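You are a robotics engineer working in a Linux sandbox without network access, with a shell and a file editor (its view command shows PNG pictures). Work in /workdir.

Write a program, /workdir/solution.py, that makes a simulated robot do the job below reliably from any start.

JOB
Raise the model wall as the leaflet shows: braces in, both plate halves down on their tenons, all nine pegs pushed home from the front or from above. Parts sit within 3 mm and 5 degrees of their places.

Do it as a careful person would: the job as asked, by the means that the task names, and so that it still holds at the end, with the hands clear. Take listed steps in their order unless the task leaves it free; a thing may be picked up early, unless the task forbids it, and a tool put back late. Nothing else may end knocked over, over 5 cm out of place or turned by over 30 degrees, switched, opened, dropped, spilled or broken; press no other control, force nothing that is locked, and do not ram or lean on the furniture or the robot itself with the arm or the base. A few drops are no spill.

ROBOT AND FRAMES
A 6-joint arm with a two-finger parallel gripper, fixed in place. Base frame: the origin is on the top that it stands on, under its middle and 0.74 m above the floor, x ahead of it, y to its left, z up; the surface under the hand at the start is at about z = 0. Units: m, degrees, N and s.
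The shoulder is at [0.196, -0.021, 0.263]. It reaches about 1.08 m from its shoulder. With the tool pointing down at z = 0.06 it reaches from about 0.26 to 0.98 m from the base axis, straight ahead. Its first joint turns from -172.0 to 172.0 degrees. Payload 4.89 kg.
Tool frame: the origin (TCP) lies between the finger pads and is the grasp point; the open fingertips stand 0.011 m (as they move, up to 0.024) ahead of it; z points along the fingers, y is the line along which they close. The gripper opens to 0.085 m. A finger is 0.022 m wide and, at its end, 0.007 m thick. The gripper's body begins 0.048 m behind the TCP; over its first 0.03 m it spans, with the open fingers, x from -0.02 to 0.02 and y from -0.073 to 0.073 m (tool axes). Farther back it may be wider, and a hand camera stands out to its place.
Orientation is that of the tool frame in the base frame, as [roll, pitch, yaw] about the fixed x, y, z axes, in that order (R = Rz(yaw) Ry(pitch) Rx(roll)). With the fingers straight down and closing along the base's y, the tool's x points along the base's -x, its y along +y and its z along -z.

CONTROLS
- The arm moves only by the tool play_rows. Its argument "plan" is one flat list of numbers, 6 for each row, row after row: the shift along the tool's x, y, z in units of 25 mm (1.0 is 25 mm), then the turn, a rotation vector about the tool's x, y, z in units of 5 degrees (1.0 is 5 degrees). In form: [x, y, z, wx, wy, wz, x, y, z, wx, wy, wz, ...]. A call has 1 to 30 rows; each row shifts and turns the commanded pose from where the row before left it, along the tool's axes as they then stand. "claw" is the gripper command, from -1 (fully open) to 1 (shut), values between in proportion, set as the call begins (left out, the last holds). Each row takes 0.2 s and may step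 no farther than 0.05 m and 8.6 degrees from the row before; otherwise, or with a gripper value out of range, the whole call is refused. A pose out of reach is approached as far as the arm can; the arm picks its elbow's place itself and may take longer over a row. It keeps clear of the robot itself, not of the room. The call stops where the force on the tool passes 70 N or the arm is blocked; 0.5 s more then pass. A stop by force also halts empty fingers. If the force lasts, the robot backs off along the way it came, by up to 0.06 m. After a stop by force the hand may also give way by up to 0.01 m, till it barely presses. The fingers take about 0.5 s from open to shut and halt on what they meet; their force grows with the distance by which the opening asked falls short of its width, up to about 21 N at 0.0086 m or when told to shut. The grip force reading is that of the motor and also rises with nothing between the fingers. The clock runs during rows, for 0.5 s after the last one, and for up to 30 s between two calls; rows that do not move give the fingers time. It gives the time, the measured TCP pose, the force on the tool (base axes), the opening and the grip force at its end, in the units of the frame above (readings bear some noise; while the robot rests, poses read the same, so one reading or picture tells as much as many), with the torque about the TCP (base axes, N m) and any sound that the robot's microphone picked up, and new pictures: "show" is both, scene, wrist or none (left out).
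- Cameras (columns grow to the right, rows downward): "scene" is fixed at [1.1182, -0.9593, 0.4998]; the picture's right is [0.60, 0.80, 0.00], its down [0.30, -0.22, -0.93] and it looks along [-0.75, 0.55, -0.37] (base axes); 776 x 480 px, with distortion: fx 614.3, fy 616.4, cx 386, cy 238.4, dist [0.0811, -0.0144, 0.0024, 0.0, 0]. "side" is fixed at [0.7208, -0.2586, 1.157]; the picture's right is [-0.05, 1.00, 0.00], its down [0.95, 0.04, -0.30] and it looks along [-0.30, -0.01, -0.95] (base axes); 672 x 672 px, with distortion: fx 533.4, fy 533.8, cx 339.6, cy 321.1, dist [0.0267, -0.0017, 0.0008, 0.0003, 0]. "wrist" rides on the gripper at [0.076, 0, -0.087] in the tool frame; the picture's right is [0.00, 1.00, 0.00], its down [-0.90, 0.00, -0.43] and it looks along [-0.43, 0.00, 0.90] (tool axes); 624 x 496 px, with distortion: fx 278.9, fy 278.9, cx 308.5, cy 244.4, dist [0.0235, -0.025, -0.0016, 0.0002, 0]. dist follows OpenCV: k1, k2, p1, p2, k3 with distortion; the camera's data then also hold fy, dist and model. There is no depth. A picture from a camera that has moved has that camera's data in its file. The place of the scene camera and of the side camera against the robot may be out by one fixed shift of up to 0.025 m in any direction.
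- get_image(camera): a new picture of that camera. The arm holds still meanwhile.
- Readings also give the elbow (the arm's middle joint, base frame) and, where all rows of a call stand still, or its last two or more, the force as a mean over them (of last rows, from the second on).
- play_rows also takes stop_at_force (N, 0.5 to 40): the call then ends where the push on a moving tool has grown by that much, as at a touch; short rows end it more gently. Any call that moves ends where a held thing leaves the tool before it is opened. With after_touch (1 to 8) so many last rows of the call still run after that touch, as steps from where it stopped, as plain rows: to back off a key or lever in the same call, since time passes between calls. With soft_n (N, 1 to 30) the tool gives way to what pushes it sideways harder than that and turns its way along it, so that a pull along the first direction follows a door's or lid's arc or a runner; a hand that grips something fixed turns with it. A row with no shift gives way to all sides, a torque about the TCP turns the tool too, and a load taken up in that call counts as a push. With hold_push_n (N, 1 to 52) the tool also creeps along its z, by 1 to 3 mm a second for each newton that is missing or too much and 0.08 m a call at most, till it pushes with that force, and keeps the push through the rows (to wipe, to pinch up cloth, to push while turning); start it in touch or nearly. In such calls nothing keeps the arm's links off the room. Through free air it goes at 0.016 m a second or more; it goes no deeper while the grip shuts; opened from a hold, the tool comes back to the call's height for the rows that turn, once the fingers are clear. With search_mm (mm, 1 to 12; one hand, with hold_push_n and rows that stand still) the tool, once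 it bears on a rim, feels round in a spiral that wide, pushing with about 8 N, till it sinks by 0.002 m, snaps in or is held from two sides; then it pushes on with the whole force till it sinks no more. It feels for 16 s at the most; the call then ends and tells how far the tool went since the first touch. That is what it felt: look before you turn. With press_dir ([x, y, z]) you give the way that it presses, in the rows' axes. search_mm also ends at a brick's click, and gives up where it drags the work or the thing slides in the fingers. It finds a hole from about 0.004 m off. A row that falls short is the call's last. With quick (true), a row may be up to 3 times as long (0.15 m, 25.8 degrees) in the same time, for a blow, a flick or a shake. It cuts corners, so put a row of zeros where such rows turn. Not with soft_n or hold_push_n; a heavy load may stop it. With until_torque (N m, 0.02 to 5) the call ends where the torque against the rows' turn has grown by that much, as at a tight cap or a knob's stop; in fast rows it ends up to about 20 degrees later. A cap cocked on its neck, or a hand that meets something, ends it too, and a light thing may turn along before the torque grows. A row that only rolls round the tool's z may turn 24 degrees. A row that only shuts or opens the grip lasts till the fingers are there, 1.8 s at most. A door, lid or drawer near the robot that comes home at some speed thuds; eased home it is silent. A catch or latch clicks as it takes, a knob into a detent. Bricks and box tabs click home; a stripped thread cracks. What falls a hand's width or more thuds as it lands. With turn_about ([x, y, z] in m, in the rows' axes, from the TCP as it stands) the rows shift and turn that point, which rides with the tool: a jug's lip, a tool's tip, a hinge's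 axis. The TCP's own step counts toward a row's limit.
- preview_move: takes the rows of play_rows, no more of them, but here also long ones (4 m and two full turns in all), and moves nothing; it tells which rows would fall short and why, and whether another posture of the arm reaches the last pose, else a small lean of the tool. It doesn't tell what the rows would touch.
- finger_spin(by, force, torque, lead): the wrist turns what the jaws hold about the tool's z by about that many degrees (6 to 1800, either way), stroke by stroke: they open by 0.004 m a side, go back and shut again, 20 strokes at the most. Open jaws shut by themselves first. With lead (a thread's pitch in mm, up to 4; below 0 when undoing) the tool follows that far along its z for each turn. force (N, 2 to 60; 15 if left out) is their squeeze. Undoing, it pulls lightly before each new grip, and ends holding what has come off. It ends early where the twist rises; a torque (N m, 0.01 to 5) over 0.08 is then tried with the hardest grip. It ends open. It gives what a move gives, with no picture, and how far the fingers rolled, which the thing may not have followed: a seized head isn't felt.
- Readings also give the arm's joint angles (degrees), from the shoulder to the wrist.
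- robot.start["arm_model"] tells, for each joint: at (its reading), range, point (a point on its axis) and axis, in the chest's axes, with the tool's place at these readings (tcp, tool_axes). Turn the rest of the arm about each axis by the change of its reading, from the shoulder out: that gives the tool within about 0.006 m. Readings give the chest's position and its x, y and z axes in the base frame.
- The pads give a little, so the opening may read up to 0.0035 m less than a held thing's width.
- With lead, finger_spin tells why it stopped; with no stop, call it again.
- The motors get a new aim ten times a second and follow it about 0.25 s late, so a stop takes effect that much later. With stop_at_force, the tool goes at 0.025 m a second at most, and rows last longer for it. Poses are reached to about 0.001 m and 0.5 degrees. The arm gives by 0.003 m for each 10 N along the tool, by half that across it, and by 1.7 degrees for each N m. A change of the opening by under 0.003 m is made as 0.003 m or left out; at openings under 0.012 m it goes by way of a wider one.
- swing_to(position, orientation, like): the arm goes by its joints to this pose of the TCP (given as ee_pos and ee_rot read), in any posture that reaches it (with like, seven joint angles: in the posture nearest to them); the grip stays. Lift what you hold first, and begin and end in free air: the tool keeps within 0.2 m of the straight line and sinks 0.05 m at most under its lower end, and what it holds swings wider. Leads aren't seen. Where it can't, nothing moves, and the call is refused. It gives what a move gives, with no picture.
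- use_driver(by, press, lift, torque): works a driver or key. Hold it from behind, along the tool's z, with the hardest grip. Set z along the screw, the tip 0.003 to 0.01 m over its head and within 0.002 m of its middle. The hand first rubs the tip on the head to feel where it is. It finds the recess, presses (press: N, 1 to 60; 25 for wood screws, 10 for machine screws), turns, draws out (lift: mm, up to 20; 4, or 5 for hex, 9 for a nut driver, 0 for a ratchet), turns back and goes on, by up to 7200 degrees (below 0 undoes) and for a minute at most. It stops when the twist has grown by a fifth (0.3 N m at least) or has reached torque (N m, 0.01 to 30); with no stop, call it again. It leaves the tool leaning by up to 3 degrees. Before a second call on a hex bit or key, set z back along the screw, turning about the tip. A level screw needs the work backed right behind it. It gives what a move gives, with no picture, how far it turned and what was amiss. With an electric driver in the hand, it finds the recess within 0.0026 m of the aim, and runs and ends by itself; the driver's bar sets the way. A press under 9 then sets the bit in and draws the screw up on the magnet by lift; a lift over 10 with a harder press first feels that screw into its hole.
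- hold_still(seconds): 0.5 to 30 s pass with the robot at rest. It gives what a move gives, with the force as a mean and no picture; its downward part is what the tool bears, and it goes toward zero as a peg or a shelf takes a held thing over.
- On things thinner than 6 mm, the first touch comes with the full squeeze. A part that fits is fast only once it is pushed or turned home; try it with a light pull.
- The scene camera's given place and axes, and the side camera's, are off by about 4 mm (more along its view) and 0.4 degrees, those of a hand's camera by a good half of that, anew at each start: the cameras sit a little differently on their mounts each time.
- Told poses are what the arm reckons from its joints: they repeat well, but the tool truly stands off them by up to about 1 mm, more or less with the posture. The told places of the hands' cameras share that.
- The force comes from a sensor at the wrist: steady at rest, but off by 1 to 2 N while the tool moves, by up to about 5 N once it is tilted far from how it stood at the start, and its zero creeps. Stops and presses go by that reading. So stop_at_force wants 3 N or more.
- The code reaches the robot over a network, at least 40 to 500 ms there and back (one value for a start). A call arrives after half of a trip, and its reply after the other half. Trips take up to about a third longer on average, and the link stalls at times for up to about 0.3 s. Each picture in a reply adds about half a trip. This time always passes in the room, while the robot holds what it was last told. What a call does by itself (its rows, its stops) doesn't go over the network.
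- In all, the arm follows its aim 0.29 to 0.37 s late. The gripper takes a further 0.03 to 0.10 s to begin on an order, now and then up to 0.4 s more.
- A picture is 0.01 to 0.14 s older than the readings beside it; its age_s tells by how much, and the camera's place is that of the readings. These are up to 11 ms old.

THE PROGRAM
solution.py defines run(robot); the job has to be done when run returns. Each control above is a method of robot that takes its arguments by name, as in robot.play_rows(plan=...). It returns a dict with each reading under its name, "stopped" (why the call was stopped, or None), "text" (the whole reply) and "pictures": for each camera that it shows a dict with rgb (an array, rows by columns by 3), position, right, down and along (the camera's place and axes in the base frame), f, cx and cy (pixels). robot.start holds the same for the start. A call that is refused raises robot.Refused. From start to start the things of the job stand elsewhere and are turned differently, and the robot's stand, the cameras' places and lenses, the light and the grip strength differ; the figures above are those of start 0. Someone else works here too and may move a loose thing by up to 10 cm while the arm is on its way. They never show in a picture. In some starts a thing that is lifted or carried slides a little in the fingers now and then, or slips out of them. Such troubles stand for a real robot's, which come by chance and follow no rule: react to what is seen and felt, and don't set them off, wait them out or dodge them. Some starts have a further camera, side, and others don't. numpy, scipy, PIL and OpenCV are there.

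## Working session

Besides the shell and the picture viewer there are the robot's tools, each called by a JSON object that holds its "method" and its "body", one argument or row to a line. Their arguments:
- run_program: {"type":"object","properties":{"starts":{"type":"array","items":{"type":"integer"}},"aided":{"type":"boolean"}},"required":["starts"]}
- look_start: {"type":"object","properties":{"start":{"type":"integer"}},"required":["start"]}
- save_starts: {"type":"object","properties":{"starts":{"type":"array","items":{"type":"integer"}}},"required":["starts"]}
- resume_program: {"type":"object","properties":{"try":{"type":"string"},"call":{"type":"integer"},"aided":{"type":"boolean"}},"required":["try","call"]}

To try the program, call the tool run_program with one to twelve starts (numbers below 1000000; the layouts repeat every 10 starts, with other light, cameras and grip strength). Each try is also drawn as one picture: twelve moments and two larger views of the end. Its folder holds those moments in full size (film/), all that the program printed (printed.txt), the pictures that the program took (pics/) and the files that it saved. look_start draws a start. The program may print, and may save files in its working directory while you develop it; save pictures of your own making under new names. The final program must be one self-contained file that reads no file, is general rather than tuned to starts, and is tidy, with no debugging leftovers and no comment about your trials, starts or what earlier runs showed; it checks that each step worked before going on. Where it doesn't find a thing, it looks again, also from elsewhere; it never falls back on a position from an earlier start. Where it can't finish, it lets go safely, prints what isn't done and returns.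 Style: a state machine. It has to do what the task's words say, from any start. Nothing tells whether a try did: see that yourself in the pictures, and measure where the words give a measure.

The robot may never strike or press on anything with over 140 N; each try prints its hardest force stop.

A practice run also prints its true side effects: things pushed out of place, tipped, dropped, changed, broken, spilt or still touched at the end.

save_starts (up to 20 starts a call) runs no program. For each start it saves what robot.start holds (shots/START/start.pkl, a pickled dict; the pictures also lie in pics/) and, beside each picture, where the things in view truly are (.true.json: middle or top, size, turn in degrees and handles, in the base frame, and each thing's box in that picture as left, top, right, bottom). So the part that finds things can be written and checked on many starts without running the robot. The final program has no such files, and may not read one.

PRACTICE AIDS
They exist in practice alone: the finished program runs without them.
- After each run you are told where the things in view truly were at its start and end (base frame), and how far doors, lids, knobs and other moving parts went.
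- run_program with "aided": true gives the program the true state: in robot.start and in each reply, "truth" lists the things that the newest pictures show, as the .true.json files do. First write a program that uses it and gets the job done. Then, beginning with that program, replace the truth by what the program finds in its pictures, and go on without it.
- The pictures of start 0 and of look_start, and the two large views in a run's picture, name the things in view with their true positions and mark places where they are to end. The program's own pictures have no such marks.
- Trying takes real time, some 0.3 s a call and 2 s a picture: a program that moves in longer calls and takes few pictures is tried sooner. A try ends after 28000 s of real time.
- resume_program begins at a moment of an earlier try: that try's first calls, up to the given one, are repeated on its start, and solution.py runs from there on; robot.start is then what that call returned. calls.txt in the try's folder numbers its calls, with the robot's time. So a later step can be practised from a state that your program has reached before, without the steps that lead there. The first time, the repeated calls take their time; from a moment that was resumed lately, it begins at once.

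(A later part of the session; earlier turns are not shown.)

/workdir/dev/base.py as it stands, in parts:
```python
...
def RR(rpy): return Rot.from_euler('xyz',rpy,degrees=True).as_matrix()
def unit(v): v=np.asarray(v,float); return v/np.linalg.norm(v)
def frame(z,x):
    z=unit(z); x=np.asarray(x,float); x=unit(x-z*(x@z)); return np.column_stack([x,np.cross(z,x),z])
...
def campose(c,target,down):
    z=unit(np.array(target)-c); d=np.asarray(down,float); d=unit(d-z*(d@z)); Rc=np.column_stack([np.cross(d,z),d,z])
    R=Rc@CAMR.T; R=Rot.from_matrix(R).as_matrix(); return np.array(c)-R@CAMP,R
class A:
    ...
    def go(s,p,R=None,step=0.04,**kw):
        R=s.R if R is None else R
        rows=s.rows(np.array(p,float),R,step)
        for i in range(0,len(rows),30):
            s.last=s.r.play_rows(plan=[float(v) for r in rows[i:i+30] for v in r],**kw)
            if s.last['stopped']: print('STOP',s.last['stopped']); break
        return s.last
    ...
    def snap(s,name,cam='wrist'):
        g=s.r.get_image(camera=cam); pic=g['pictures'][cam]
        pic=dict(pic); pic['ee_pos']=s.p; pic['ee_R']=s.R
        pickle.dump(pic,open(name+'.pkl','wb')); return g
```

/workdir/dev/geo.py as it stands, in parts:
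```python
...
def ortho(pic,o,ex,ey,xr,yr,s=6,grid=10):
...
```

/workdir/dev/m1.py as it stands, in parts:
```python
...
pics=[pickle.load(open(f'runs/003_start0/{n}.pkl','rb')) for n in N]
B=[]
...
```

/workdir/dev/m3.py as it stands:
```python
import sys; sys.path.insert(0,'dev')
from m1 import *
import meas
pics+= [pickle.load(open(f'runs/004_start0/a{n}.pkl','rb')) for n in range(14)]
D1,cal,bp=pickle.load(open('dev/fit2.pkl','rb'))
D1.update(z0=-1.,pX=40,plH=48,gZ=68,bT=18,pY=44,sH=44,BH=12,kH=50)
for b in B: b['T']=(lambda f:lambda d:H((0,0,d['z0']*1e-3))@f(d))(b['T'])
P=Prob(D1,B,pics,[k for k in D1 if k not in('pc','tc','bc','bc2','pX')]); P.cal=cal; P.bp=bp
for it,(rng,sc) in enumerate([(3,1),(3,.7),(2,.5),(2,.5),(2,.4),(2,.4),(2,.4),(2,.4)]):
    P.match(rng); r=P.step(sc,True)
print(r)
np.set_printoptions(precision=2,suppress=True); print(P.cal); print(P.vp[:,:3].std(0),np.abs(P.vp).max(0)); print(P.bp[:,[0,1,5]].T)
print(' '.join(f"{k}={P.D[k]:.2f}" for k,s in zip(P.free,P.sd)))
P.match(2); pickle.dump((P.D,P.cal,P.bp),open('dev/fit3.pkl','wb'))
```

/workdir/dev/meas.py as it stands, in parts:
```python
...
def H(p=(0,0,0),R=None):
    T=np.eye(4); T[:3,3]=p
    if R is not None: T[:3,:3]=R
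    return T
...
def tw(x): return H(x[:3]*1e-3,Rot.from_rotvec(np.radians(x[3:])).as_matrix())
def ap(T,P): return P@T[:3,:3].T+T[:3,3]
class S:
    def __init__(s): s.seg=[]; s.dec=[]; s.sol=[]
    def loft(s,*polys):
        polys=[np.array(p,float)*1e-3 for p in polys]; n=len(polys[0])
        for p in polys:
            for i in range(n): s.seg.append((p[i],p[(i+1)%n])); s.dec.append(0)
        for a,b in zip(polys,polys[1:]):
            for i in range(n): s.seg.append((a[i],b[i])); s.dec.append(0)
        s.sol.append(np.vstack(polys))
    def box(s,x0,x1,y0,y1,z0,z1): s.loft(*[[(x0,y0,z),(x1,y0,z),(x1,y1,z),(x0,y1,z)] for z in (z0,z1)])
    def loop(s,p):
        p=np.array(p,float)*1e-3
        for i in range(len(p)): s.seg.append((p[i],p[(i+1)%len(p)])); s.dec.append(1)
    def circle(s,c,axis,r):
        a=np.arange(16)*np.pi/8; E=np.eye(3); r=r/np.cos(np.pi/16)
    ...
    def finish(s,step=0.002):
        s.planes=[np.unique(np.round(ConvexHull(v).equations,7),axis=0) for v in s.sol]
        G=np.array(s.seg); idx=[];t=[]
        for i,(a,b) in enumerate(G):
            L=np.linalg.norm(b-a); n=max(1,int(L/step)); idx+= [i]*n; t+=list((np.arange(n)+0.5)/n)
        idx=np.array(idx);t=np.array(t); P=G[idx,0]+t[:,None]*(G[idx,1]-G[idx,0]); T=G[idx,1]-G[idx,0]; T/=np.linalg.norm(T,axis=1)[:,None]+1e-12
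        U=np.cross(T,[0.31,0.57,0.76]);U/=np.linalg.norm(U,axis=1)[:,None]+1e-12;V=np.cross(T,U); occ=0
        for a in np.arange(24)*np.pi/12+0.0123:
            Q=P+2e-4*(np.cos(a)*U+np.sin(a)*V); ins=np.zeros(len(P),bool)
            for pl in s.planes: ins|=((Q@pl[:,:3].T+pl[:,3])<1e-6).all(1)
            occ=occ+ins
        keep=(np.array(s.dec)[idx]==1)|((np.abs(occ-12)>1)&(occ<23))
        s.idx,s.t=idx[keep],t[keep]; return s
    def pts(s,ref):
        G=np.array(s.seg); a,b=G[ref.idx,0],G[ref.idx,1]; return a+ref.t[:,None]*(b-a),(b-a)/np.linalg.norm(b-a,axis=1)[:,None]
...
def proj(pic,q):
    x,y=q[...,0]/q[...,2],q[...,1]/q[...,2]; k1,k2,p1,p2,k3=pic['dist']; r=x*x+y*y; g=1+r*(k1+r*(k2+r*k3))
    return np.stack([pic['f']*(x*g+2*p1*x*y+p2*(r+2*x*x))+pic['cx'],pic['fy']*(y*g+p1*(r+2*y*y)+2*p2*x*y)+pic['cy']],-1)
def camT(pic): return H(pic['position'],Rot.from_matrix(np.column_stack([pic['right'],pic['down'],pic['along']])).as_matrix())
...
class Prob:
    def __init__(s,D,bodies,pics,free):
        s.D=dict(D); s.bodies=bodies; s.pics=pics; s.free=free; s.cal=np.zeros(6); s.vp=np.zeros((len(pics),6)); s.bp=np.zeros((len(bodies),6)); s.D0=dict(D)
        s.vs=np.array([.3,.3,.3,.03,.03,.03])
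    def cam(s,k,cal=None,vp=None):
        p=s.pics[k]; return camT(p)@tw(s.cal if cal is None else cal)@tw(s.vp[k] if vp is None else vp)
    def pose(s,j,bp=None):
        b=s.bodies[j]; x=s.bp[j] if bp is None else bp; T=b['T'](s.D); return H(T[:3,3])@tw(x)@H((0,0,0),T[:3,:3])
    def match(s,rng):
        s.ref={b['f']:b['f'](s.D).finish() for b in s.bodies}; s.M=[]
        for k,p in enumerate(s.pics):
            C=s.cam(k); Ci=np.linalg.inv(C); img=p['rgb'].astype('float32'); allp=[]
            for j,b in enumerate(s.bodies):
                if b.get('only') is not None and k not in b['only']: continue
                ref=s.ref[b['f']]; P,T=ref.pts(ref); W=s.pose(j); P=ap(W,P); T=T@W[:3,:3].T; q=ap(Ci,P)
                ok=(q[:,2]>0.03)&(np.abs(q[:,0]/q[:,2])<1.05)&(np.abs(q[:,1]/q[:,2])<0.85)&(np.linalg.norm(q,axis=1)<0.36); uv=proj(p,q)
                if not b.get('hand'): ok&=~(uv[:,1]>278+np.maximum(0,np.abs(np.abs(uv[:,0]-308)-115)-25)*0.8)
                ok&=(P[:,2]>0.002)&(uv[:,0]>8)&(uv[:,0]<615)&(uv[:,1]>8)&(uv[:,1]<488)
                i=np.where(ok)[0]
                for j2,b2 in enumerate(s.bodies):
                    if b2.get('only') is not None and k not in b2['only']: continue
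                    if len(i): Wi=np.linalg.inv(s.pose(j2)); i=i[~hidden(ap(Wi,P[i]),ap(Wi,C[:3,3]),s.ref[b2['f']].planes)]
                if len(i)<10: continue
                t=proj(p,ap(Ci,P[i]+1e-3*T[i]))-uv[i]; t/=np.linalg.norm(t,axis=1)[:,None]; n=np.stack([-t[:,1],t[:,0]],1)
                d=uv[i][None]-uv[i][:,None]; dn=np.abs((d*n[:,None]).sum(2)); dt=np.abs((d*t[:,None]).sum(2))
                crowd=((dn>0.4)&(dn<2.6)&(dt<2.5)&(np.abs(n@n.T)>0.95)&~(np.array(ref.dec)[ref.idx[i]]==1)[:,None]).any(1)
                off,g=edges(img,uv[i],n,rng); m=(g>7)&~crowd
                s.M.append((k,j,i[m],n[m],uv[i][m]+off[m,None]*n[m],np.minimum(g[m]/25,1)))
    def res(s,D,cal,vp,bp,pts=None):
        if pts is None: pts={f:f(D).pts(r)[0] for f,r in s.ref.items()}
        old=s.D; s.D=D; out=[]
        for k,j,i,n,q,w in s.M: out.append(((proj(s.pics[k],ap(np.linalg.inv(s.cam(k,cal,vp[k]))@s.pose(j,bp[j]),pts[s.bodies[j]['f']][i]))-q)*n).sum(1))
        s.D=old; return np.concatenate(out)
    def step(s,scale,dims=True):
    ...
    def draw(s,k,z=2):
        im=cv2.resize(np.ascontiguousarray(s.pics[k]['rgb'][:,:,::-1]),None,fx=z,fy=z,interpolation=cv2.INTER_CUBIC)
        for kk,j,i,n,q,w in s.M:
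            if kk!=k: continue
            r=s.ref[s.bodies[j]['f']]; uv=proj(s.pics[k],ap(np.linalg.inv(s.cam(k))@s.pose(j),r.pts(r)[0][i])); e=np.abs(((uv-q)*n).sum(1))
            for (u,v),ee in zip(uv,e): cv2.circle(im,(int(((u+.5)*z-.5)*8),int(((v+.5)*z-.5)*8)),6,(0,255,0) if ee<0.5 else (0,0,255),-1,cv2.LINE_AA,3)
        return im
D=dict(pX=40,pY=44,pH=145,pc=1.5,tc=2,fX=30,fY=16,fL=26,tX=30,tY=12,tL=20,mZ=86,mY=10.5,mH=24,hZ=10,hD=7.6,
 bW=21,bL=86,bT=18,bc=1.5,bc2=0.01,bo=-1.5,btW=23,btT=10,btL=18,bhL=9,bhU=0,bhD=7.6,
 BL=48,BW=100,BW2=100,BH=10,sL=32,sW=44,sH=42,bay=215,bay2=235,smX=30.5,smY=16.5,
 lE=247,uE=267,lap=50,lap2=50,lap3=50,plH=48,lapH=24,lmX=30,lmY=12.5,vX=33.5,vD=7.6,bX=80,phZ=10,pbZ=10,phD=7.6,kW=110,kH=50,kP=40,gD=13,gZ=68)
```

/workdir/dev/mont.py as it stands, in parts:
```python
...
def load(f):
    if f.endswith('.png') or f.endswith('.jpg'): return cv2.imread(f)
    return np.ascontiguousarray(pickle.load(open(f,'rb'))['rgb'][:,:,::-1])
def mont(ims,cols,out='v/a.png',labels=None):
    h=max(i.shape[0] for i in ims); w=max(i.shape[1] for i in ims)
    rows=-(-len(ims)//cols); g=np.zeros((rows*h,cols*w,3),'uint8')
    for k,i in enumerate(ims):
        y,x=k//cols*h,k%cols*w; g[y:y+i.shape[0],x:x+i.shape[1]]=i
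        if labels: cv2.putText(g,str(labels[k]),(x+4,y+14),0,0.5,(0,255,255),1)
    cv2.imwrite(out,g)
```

```bash
cd /workdir; tail -n +52 runs/005_start0/printed.txt | cut -c1-170 | head -32
python3 - <<'EOF'
s=open('dev/meas.py').read()
s=s.replace("def __init__(s): s.seg=[]; s.dec=[]; s.sol=[]","def __init__(s): s.seg=[]; s.dec=[]; s.sol=[]; s.own=[]; s.bev=[]")
s=s.replace("        s.sol.append(np.vstack(polys))","        s.own+=[len(s.sol)]*(len(s.seg)-len(s.own)); s.sol.append(np.vstack(polys))")
s=s.replace("s.dec.append(1)\n","s.dec.append(1); s.own.append(-1)\n")
s=s.replace("        s.idx,s.t=idx[keep],t[keep]; return s","""        s.idx,s.t=idx[keep],t[keep]; P=P[keep]; s.n1=np.zeros_like(P); s.n2=np.zeros_like(P); s.o=np.array(s.own)[s.idx]; s.cvx=(occ[keep]<11)&(s.o>=0)
        for k,pl in enumerate(s.planes):
            m=(s.o==k)&s.cvx
            pl=np.unique(np.round(pl,4)+0.0,axis=0)
            d=np.argsort(np.abs(P[m]@pl[:,:3].T+pl[:,3]),1); s.n1[m]=pl[d[:,0],:3]; s.n2[m]=pl[d[:,1],:3]
        return s""")
# bevel offsets
s=s.replace("                s.M.append((k,j,i[m],n[m],uv[i][m]+off[m,None]*n[m],np.minimum(g[m]/25,1)))","""                i=i[m]; v=ap(np.linalg.inv(W),C[:3,3])-ref.pts(ref)[0][i]; v/=np.linalg.norm(v,axis=1)[:,None]; n1,n2=ref.n1[i],ref.n2[i]; c1,c2=(n1*v).sum(1),(n2*v).sum(1); cs=(n1*n2).sum(1)[:,None]
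                mid=(n1+n2)/(np.linalg.norm(n1+n2,axis=1)[:,None]+1e-9); sil=np.abs(c2)[:,None]*n1+np.abs(c1)[:,None]*n2; sil/=np.linalg.norm(sil,axis=1)[:,None]+1e-9; crease=(c1*c2>0)
                if s.mode=='round': o=-(n1+n2)/(1+cs+1e-9)+np.where(crease[:,None],mid,sil)
                else:
                    o1=-(n1-cs*n2)/np.sqrt(1-cs**2+1e-9); o2=-(n2-cs*n1)/np.sqrt(1-cs**2+1e-9)
                    o=np.where(crease[:,None],(o1+o2)/2,np.where(((o1-o2)*sil).sum(1)[:,None]>0,o1,o2))
                s.M.append((k,j,i,n[m],uv[i]+off[m,None]*n[m],np.minimum(g[m]/25,1),o*1e-3,crease))""")
s=s.replace("for k,j,i,n,q,w in s.M: out.append(((proj(s.pics[k],ap(np.linalg.inv(s.cam(k,cal,vp[k]))@s.pose(j,bp[j]),pts[s.bodies[j]['f']][i]))-q)*n).sum(1))",
"""for k,j,i,n,q,w,o,cr in s.M:
            f=s.bodies[j]['f']; bv=np.array([D.get('r_'+f.__name__+str(min(a,2 if f.__name__=='post' else 1)),0) for a in range(12)])[s.ref[f].o[i]]
            out.append(((proj(s.pics[k],ap(np.linalg.inv(s.cam(k,cal,vp[k]))@s.pose(j,bp[j]),pts[f][i]+o*bv[:,None]))-q)*n).sum(1))""")
s=s.replace("for kk,j,i,n,q,w in s.M","for kk,j,i,n,q,w,o,cr in s.M")
open('dev/meas.py','w').write(s)
s=open('dev/m3.py').read()
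s=s.replace("D1.update(z0=-1.,","D1.update({'r_'+k:0.7 for k in 'post0 post1 post2 brace0 brace1 sill0 sill1 lower0 lower1 upper0 upper1 block0 block1'.split()}); D1.update(z0=-.4,").replace("P.cal=cal;","P.mode=sys.argv[1]; P.cal=cal;").replace("fit3.pkl'","fit3'+P.mode+'.pkl'").replace(",'pX')",")")
s+='''
r=P.res(P.D,P.cal,P.vp,P.bp); cat=np.concatenate([np.where(P.ref[B[m[1]]['f']].o[m[2]]<0,0,np.where(~P.ref[B[m[1]]['f']].cvx[m[2]],3,np.where(m[7],1,2))) for m in P.M])
print([(c,(cat==c).sum(),np.median(np.abs(r[cat==c])).round(3)) for c in range(4)])
'''
open('dev/m3.py','w').write(s)
EOF
export OMP_NUM_THREADS=1 OPENBLAS_NUM_THREADS=1; (python3 dev/m3.py round > v/r.txt 2>&1 &  python3 dev/m3.py flat > v/f.txt 2>&1; wait); cat v/r.txt v/f.txt
```

```text
z+1 48.3 [ 269.8 -359.8   68.1] [179.9, 0.0, 179.9] [-1.2, 3.1, 12.1] [0.08, -0.04, 0.01] 0.0 None
z+1 49.5 [ 269.8 -359.8   68. ] [179.9, 0.0, 179.9] [-1.3, 4.0, 15.1] [0.08, -0.02, -0.02] 0.0 None
zero 50.8 [ 269.8 -359.8   68. ] [179.9, 0.0, 179.9] [-1.1, 3.6, 14.8] [0.12, -0.01, 0.0] 0.0 None
z-1 52.0 [ 269.8 -359.8   68.1] [179.9, 0.0, 179.9] [-0.9, 2.9, 11.9] [0.12, 0.0, -0.02] 0.0 None
z-1 53.2 [ 269.8 -359.8   68.1] [179.9, 0.0, 179.9] [-0.9, 2.5, 9.5] [0.05, -0.04, -0.01] 0.0 None
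z-1 54.4 [ 269.8 -359.8   68.1] [179.9, 0.0, 179.9] [-0.6, 1.4, 6.0] [0.07, 0.0, 0.01] 0.0 None
push 57.0 [ 269.8 -359.8   68. ] [179.9, 0.0, 179.9] [-1.6, 4.4, 18.0] [0.14, -0.02, -0.01] 0.0 None
t: 57.0
ee_pos: [0.2698, -0.3598, 0.068]
ee_rot: [179.9, 0.0, 179.9]
ft_force: [-1.6, 4.4, 18.0]
mean force: [-1.52, 4.56, 18.41]
moment: [0.14, -0.02, -0.01]
grip_width: 0.0
gripper_force: 16.3
joint angles: [-78.5, 18.1, 0.0, 137.4, 155.4, 90.0, -78.4]
elbow: [0.093, -0.1279, 0.6669]
joints allow a turn about the tool's z of: [250.0, -90.0]
chest position: [0.0, 0.0, 0.263]
chest axes: [[1.0, 0.0, 0.0002], [0.0, 1.0, -0.0002], [-0.0002, 0.0002, 1.0]]
zero 58.3 [ 269.8 -359.8   68. ] [179.9, 0.0, 179.9] [-1.5, 4.4, 18.1] [0.14, -0.02, 0.0] 0.0 None
up 59.9 [ 270.4 -359.9  143.8] [180.0, 0.0, 179.9] [0.2, 0.1, -0.4] [0.0, 0.05, -0.01] 0.0 None
{'stopped': None, 'text': 'every row is in reach', 'every row is in reach': '', 'truth': [{'name': 'model post', 'centre': [0.494, -0.444, 0.02], 'size': [0.04, 0.044, 0.
(np.float64(0.1777715772229004), 32441)
[-1.95  2.43 -2.59 -0.02  0.02  0.05]
[0.14 0.15 0.21] [0.32 0.35 0.46 0.03 0.04 0.04]
[[ 1.01  0.36  1.41  0.45  0.83  0.07  0.63  0.3   0.44  0.34  0.34]
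 [-1.24 -0.19 -0.95 -1.15 -0.38 -0.85 -0.41  0.13  0.28 -0.56 -0.17]
 [ 0.26 -0.09  0.39 -0.2  -0.25  0.33 -0.31 -0.39  0.36 -0.07 -0.2 ]]
pX=38.87 pY=44.10 pH=144.05 fX=29.75 fY=16.13 fL=25.99 tX=30.22 tY=12.23 tL=21.02 mZ=83.93 mY=10.47 mH=24.08 hZ=10.34 hD=7.53 bW=21.06 bL=84.60 bT=16.63 bo=0.18 btW=24.38 btT=9.97 btL=18.48 bhL=10.49 bhU=0.01 bhD=7.60 BL=50.92 BW=102.01 BW2=102.07 BH=11.92 sL=31.96 sW=44.04 sH=42.87 bay=215.18 bay2=235.12 smX=30.51 smY=16.28 lE=247.09 uE=266.98 lap=50.52 lap2=49.93 lap3=50.12 plH=47.05 lapH=23.82 lmX=30.63 lmY=12.58 vX=34.01 vD=7.48 bX=80.09 phZ=10.44 pbZ=10.41 phD=7.07 kW=120.72 kH=48.97 kP=39.99 gD=12.66 gZ=65.88 z0=0.09 r_post0=0.22 r_post1=-0.37 r_post2=0.10 r_brace0=0.12 r_brace1=0.45 r_sill0=3.31 r_sill1=0.12 r_lower0=-0.23 r_lower1=-0.45 r_upper0=-0.26 r_upper1=-0.13 r_block0=1.82 r_block1=-0.50
[(0, np.int64(3785), np.float64(0.198)), (1, np.int64(11744), np.float64(0.16)), (2, np.int64(14594), np.float64(0.172)), (3, np.int64(2492), np.float64(0.273))]
(np.float64(0.17771047903580928), 32435)
[-1.94  2.42 -2.64 -0.02  0.02  0.05]
[0.13 0.15 0.21] [0.3  0.35 0.48 0.03 0.04 0.04]
[[ 1.02  0.35  1.4   0.45  0.82  0.07  0.63  0.27  0.39  0.31  0.32]
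 [-1.2  -0.14 -0.9  -1.13 -0.35 -0.84 -0.4   0.14  0.28 -0.53 -0.2 ]
 [ 0.26 -0.1   0.39 -0.2  -0.25  0.32 -0.31 -0.4   0.36 -0.06 -0.19]]
pX=38.78 pY=44.03 pH=143.98 fX=29.73 fY=16.11 fL=26.00 tX=30.21 tY=12.23 tL=21.06 mZ=83.89 mY=10.48 mH=24.09 hZ=10.38 hD=7.54 bW=20.98 bL=84.46 bT=16.55 bo=0.24 btW=24.40 btT=9.96 btL=18.52 bhL=10.54 bhU=0.01 bhD=7.60 BL=50.16 BW=100.61 BW2=100.33 BH=11.23 sL=31.88 sW=43.96 sH=42.77 bay=215.21 bay2=235.06 smX=30.50 smY=16.30 lE=247.13 uE=266.97 lap=50.51 lap2=49.94 lap3=50.15 plH=47.02 lapH=23.80 lmX=30.63 lmY=12.58 vX=34.01 vD=7.48 bX=80.09 phZ=10.42 pbZ=10.38 phD=7.07 kW=120.41 kH=48.83 kP=40.00 gD=12.57 gZ=65.81 z0=0.16 r_post0=0.03 r_post1=-0.28 r_post2=0.06 r_brace0=-0.04 r_brace1=0.29 r_sill0=0.31 r_sill1=-0.05 r_lower0=-0.15 r_lower1=-0.30 r_upper0=-0.19 r_upper1=-0.11 r_block0=0.85 r_block1=-0.42
[(0, np.int64(3789), np.float64(0.203)), (1, np.int64(11664), np.float64(0.163)), (2, np.int64(14425), np.float64(0.16)), (3, np.int64(2455), np.float64(0.437))]
```

```bash
cd /workdir; export OMP_NUM_THREADS=1 OPENBLAS_NUM_THREADS=1; cat > dev/m4.py <<'EOF'
import sys; sys.path.insert(0,'dev')
from m1 import *
pics+= [pickle.load(open(f'runs/004_start0/a{n}.pkl','rb')) for n in range(14)]
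D1,cal,bp=pickle.load(open('dev/fit3flat.pkl','rb'))
for k in D1:
    if k.startswith('r_'): D1[k]=0
for b in B: b['T']=(lambda f:lambda d:H((0,0,d['z0']*1e-3))@f(d))(b['T'])
P=Prob(D1,B,pics,[k for k in D1 if k not in('pc','tc','bc','bc2') and k[:2]!='r_']); P.cal=cal; P.bp=bp; P.mode='flat'
for it,(rng,sc) in enumerate([(3,1),(3,.7),(2,.5),(2,.5)]):
    P.match(rng); r=P.step(sc,True)
r=P.res(P.D,P.cal,P.vp,P.bp); n=np.concatenate([m[3] for m in P.M]); q=np.concatenate([m[4] for m in P.M])
con=[]
for m in P.M:
    g=P.pics[m[0]]['rgb'].astype('float32').mean(2); a=(m[4]+2*m[3]).astype('float32'); b=(m[4]-2*m[3]).astype('float32')
    con.append((cv2.remap(g,a[:,:1],a[:,1:],1)-cv2.remap(g,b[:,:1],b[:,1:],1))[:,0] if len(a) else np.zeros(0))
con=np.concatenate(con)
for lo,hi in((0,10),(10,25),(25,50),(50,90),(90,140),(140,255)):
    m=(np.abs(con)>=lo)&(np.abs(con)<hi); x=(r*np.sign(con))[m]; print('contrast',lo,hi,m.sum(),np.median(x).round(3),np.median(np.abs(x)).round(3))
np.set_printoptions(precision=2,suppress=True,linewidth=200)
for a in range(2):
  G=np.zeros((5,8))
  for i in range(5):
    for j in range(8):
        m=(q[:,0]//78==j)&(q[:,1]//70==i)&(np.abs(r)<1)
        G[i,j]=np.linalg.solve(n[m].T@n[m]+np.eye(2)*5,n[m].T@r[m])[a]
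  print(G)
mont([P.draw(k,5)[y*5:y*5+560,x*5:x*5+900] for k,x,y in ((13,70,170),(17,190,180),(13,210,180),(8,180,180))],2)
EOF
python3 dev/m4.py
```

```text
contrast 0 10 2740 -0.069 0.339
contrast 10 25 5006 -0.075 0.318
contrast 25 50 6164 0.002 0.19
contrast 50 90 9567 0.032 0.134
contrast 90 140 5093 0.015 0.142
contrast 140 255 3801 0.027 0.152
[[-0.03 -0.19 -0.11 -0.05  0.05 -0.03  0.05 -0.49]
 [-0.05 -0.06 -0.1   0.08  0.08  0.12  0.04 -0.07]
 [-0.    0.02 -0.01  0.01  0.05  0.01 -0.02 -0.04]
 [ 0.09  0.02  0.07 -0.02  0.03 -0.03 -0.    0.01]
 [ 0.06  0.05  0.17 -0.09  0.01  0.01 -0.13 -0.03]]
[[-0.2  -0.16 -0.05  0.03  0.04  0.   -0.13 -0.1 ]
 [-0.08  0.12  0.17  0.04  0.09  0.09  0.09  0.07]
 [ 0.07  0.06  0.03 -0.01 -0.02  0.    0.03  0.  ]
 [ 0.01  0.04  0.04  0.01  0.03 -0.04  0.04 -0.04]
 [-0.    0.09  0.01 -0.04 -0.03 -0.03 -0.05 -0.01]]
```

View /workdir/v/a.png

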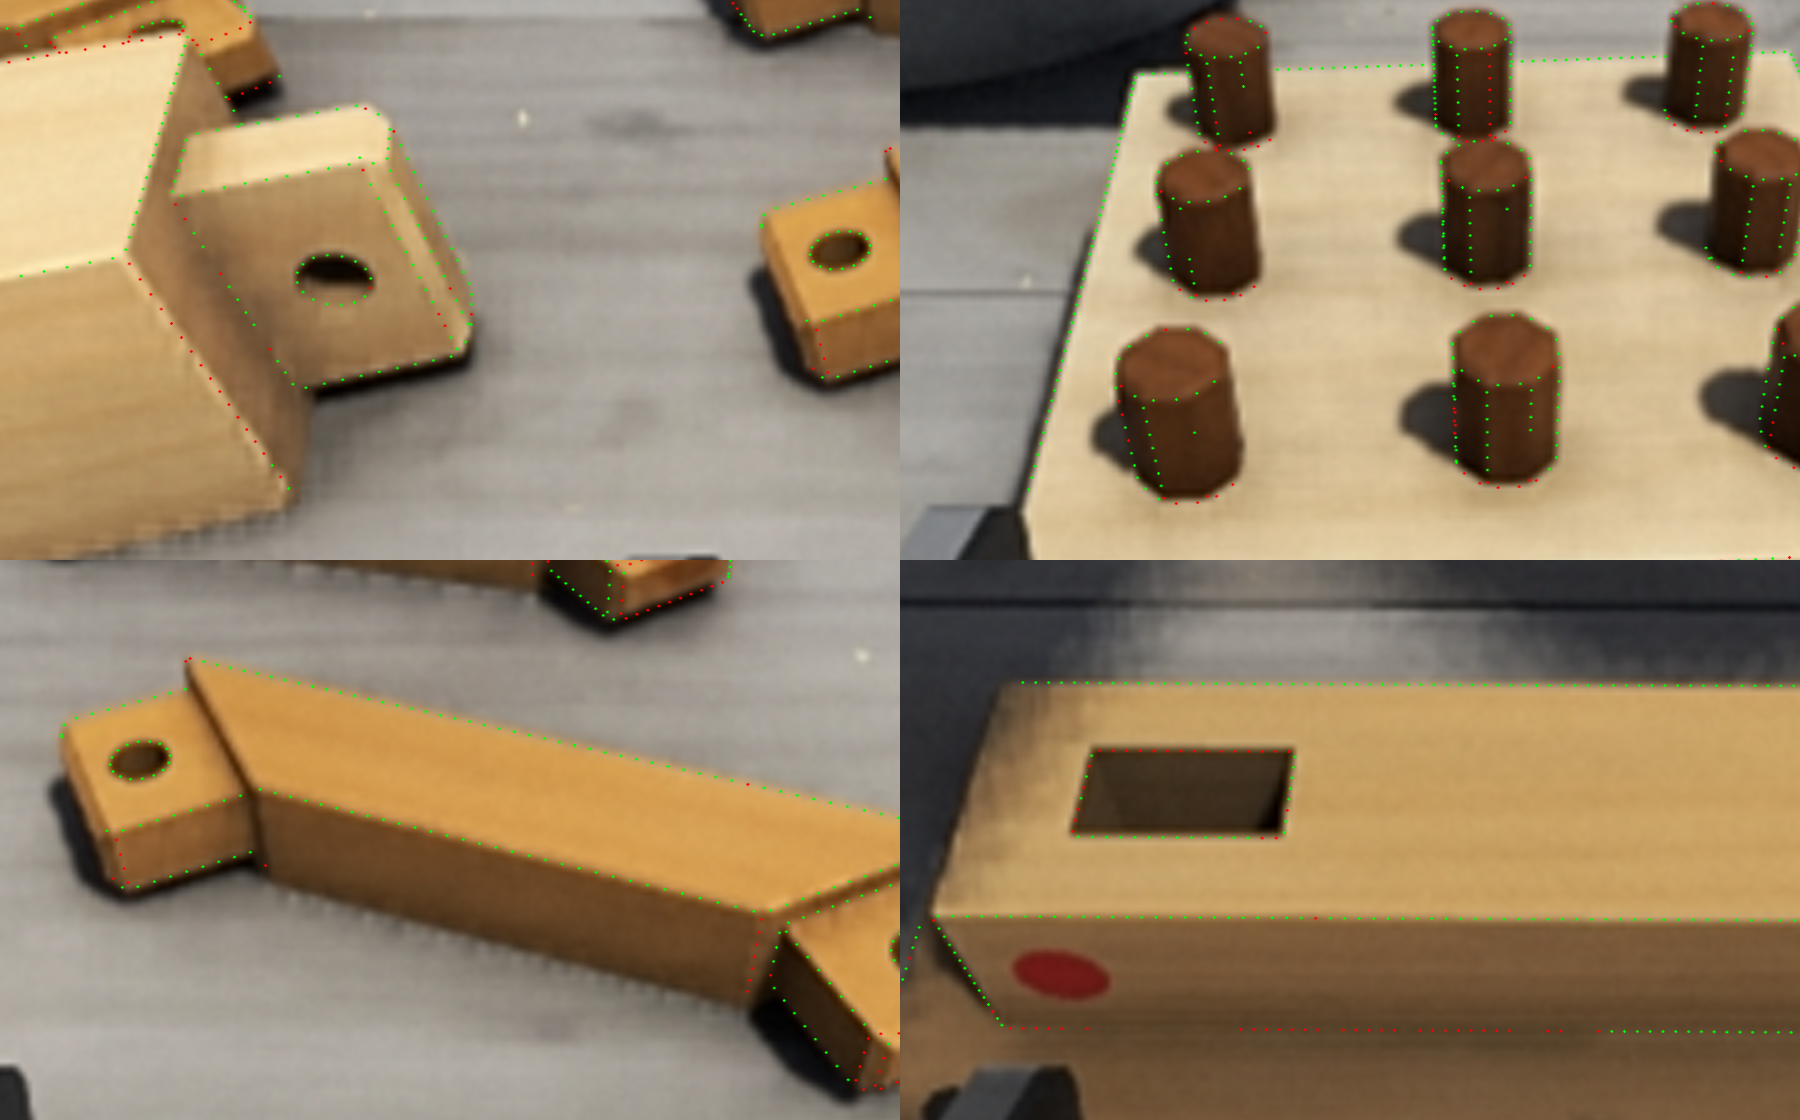

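```bash
cd /workdir; export OMP_NUM_THREADS=1 OPENBLAS_NUM_THREADS=1; python3 - <<'EOF'
s=open('dev/meas.py').read()
s=s.replace("o=np.where(crease[:,None],(o1+o2)/2,","""Pq=ref.pts(ref)[0][i]; qq=(uv[i]+off[m,None]*n[m]); sd=np.sign(((proj(p,ap(Ci@W,Pq+1e-3*o1))-uv[i])*n[m]).sum(1))[:,None]
                    gr=img.mean(2); A_=(qq+2*sd*n[m]).astype('float32'); B_=(qq-2*sd*n[m]).astype('float32'); dark2=(cv2.remap(gr,A_[:,:1],A_[:,1:],1)<cv2.remap(gr,B_[:,:1],B_[:,1:],1)) if len(i) else np.zeros((0,1),bool)
                    o=np.where(crease[:,None],np.where(dark2,o1,o2),""")
open('dev/meas.py','w').write(s)
EOF
python3 dev/m3.py flat
```

```text
(np.float64(0.1471948288310421), 32790)
[-1.89  2.45 -2.57 -0.    0.01  0.05]
[0.13 0.15 0.2 ] [0.31 0.32 0.42 0.03 0.04 0.03]
[[ 0.97  0.34  1.39  0.44  0.82  0.03  0.59  0.31  0.47  0.25  0.32]
 [-1.27 -0.22 -0.96 -1.12 -0.38 -0.88 -0.49  0.19  0.53 -0.58 -0.17]
 [ 0.26 -0.1   0.39 -0.18 -0.24  0.35 -0.36 -0.41  0.39 -0.05 -0.19]]
pX=40.07 pY=44.03 pH=144.09 fX=30.22 fY=16.27 fL=25.82 tX=30.37 tY=12.22 tL=20.99 mZ=83.98 mY=10.41 mH=24.05 hZ=10.33 hD=7.58 bW=21.02 bL=84.68 bT=17.81 bo=0.14 btW=24.18 btT=10.12 btL=18.65 bhL=10.47 bhU=0.01 bhD=7.60 BL=50.02 BW=100.31 BW2=100.47 BH=12.91 sL=31.96 sW=44.07 sH=44.02 bay=215.11 bay2=235.14 smX=30.56 smY=16.45 lE=247.25 uE=267.07 lap=50.32 lap2=50.19 lap3=49.85 plH=48.70 lapH=24.59 lmX=30.63 lmY=12.57 vX=34.02 vD=7.44 bX=80.05 phZ=11.11 pbZ=11.08 phD=7.08 kW=120.00 kH=49.67 kP=39.99 gD=12.75 gZ=66.66 z0=-0.52 r_post0=0.67 r_post1=0.13 r_post2=0.14 r_brace0=0.60 r_brace1=0.11 r_sill0=1.43 r_sill1=0.75 r_lower0=1.01 r_lower1=0.13 r_upper0=0.69 r_upper1=0.60 r_block0=0.65 r_block1=-0.03
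[(0, np.int64(3779), np.float64(0.111)), (1, np.int64(11723), np.float64(0.153)), (2, np.int64(14742), np.float64(0.148)), (3, np.int64(2554), np.float64(0.196))]
```

```bash
cd /workdir; cat > dev/ex5.py <<'EOF'
def run(robot):
    a=A(robot)
    a.go([0.5,-0.5,0.3])
    c=np.array(robot.start['pictures']['scene']['position'])
    p=np.array([0.68,-0.62,0.25]); d=unit((c-p)*[1,1,0])
    for k,(x,cl) in enumerate([(-d,-1),(-d,0.5),(np.cross([0,0,1],d)*-1,0.5)]):
        a.go(p,frame([0,0,-1],x),claw=cl); a.last=robot.hold_still(seconds=1); a.snap('s%d'%k,'scene'); print(a.last['ee_pos'],a.last['ee_rot'],a.last['grip_width'],a.last['joint angles'])
    a.go([0.45,-0.3,0.3],RR([180,0,180]),claw=-1)
    p,R=campose(np.array([0.3,-0.12,0.45]),[0.05,-0.08,0.1],[1,0,0]); a.go(p,R); a.snap('st'); a.snap('st2','side'); a.snap('st3','scene')
EOF
cat dev/base.py dev/ex5.py > solution.py
```

```text
(no output)
```

{"method": "run_program", "body": {
  "starts": [0],
  "aided": true
}}

```text
start 0: the program ran to its end; ended at 27 s after 15 calls; force stops 0; side effects: none; picture: runs/006_start0/film.png
truly, at the start (base frame, m): model post middle [0.494, -0.444, 0.02], turned 77.0 degrees; model post middle [0.378, -0.414, 0.02], turned 82.0 degrees; model post middle [0.486, -0.189, 0.02], turned 109.0 degrees; knee brace middle [0.399, -0.215, 0.009], turned 92.0 degrees; knee brace middle [0.379, -0.029, 0.009], turned 77.0 degrees; knee brace middle [0.466, -0.003, 0.009], turned 70.0 degrees; knee brace middle [0.457, 0.142, 0.009], turned 98.0 degrees; lower plate half middle [0.303, -0.624, 0.024], turned -176.0 degrees; upper plate half middle [0.31, -0.766, 0.024], turned 165.0 degrees; headed peg middle [0.282, 0.13, 0.037], turned 94.0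 degrees; headed peg middle [0.242, 0.127, 0.037], turned 94.0 degrees; headed peg middle [0.202, 0.125, 0.037], turned 94.0 degrees; headed peg middle [0.28, 0.17, 0.037], turned 94.0 degrees; headed peg middle [0.24, 0.167, 0.037], turned 94.0 degrees; headed peg middle [0.2, 0.165, 0.037], turned 94.0 degrees; headed peg middle [0.277, 0.21, 0.037], turned 94.0 degrees
truly, at the end (base frame, m): model post middle [0.494, -0.444, 0.02], turned 77.0 degrees; model post middle [0.378, -0.414, 0.02], turned 82.0 degrees; model post middle [0.486, -0.189, 0.02], turned 109.0 degrees; knee brace middle [0.399, -0.215, 0.009], turned 92.0 degrees; knee brace middle [0.379, -0.029, 0.009], turned 77.0 degrees; knee brace middle [0.466, -0.003, 0.009], turned 70.0 degrees; knee brace middle [0.457, 0.142, 0.009], turned 98.0 degrees; lower plate half middle [0.303, -0.624, 0.024], turned -176.0 degrees; upper plate half middle [0.31, -0.766, 0.024], turned 165.0 degrees; headed peg middle [0.282, 0.13, 0.037], turned 94.0 degrees; headed peg middle [0.242, 0.127, 0.037], turned 94.0 degrees; headed peg middle [0.202, 0.125, 0.037], turned 94.0 degrees; headed peg middle [0.28, 0.17, 0.037], turned 94.0 degrees; headed peg middle [0.24, 0.167, 0.037], turned 94.0 degrees; headed peg middle [0.2, 0.165, 0.037], turned 94.0 degrees; headed peg middle [0.277, 0.21, 0.037], turned 94.0 degrees
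[0.6802, -0.62, 0.2507] [180.0, 0.2, 142.2] 0.0851 [-53.8, 61.9, 0.0, 23.7, 85.8, 89.9, -16.0]
[0.6802, -0.6199, 0.2503] [180.0, 0.2, 142.2] 0.0215 [-53.8, 61.9, 0.0, 23.8, 85.9, 89.9, -16.0]
[0.6803, -0.62, 0.2498] [179.9, 0.1, -127.5] 0.0215 [-53.8, 62.3, 0.0, 23.1, 85.3, 89.9, -106.3]
```

```bash
cd /workdir; cat > dev/m5.py <<'EOF'
import sys,glob; sys.path.insert(0,'dev')
from meas import *; from mont import *; from geo import ortho
np.set_printoptions(precision=5,suppress=True)
L=lambda f: pickle.load(open(f,'rb'))
M=[np.linalg.inv(H(p['ee_pos'],p['ee_R']))@camT(p) for p in map(L,glob.glob('runs/004_start0/*.pkl'))]
mount=np.mean(M,0); print(mount,np.std(M,0)[:3,3])
ims=[]
for k,(ex) in enumerate([1,1,0]):
    p=L(f'runs/006_start0/s{k}.pkl'); ims.append(ortho(p,p['ee_pos'],p['ee_R'][:,ex],-p['ee_R'][:,2],(-120,120),(-40,200),s=2.5,grid=20))
D,cal,bp=L('dev/fit3flat.pkl')
for f in ('a0','f4'):
    p=dict(L(f'runs/004_start0/{f}.pkl')); C=mount@tw(cal); p.update(position=C[:3,3],right=C[:3,0],down=C[:3,1],along=C[:3,2])
    ims.append(ortho(p,[0.011,0,0],[0,1,0],[0,0,1],(0,80),(-50,30),s=7.5,grid=10))
p=L('runs/006_start0/st2.pkl'); ims.append(ortho(p,[0,0,0.1],[0,1,0],[-1,0,0],(-350,250),(-300,300),s=1,grid=50))
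mont(ims,3)
EOF
python3 dev/m5.py
```

```text
[[ 0.00101 -0.90289 -0.42988  0.07509]
 [ 1.       0.00144 -0.00068 -0.00009]
 [ 0.00123 -0.42987  0.90289 -0.08661]
 [ 0.       0.       0.       1.     ]] [0.0002  0.00035 0.00018]
```

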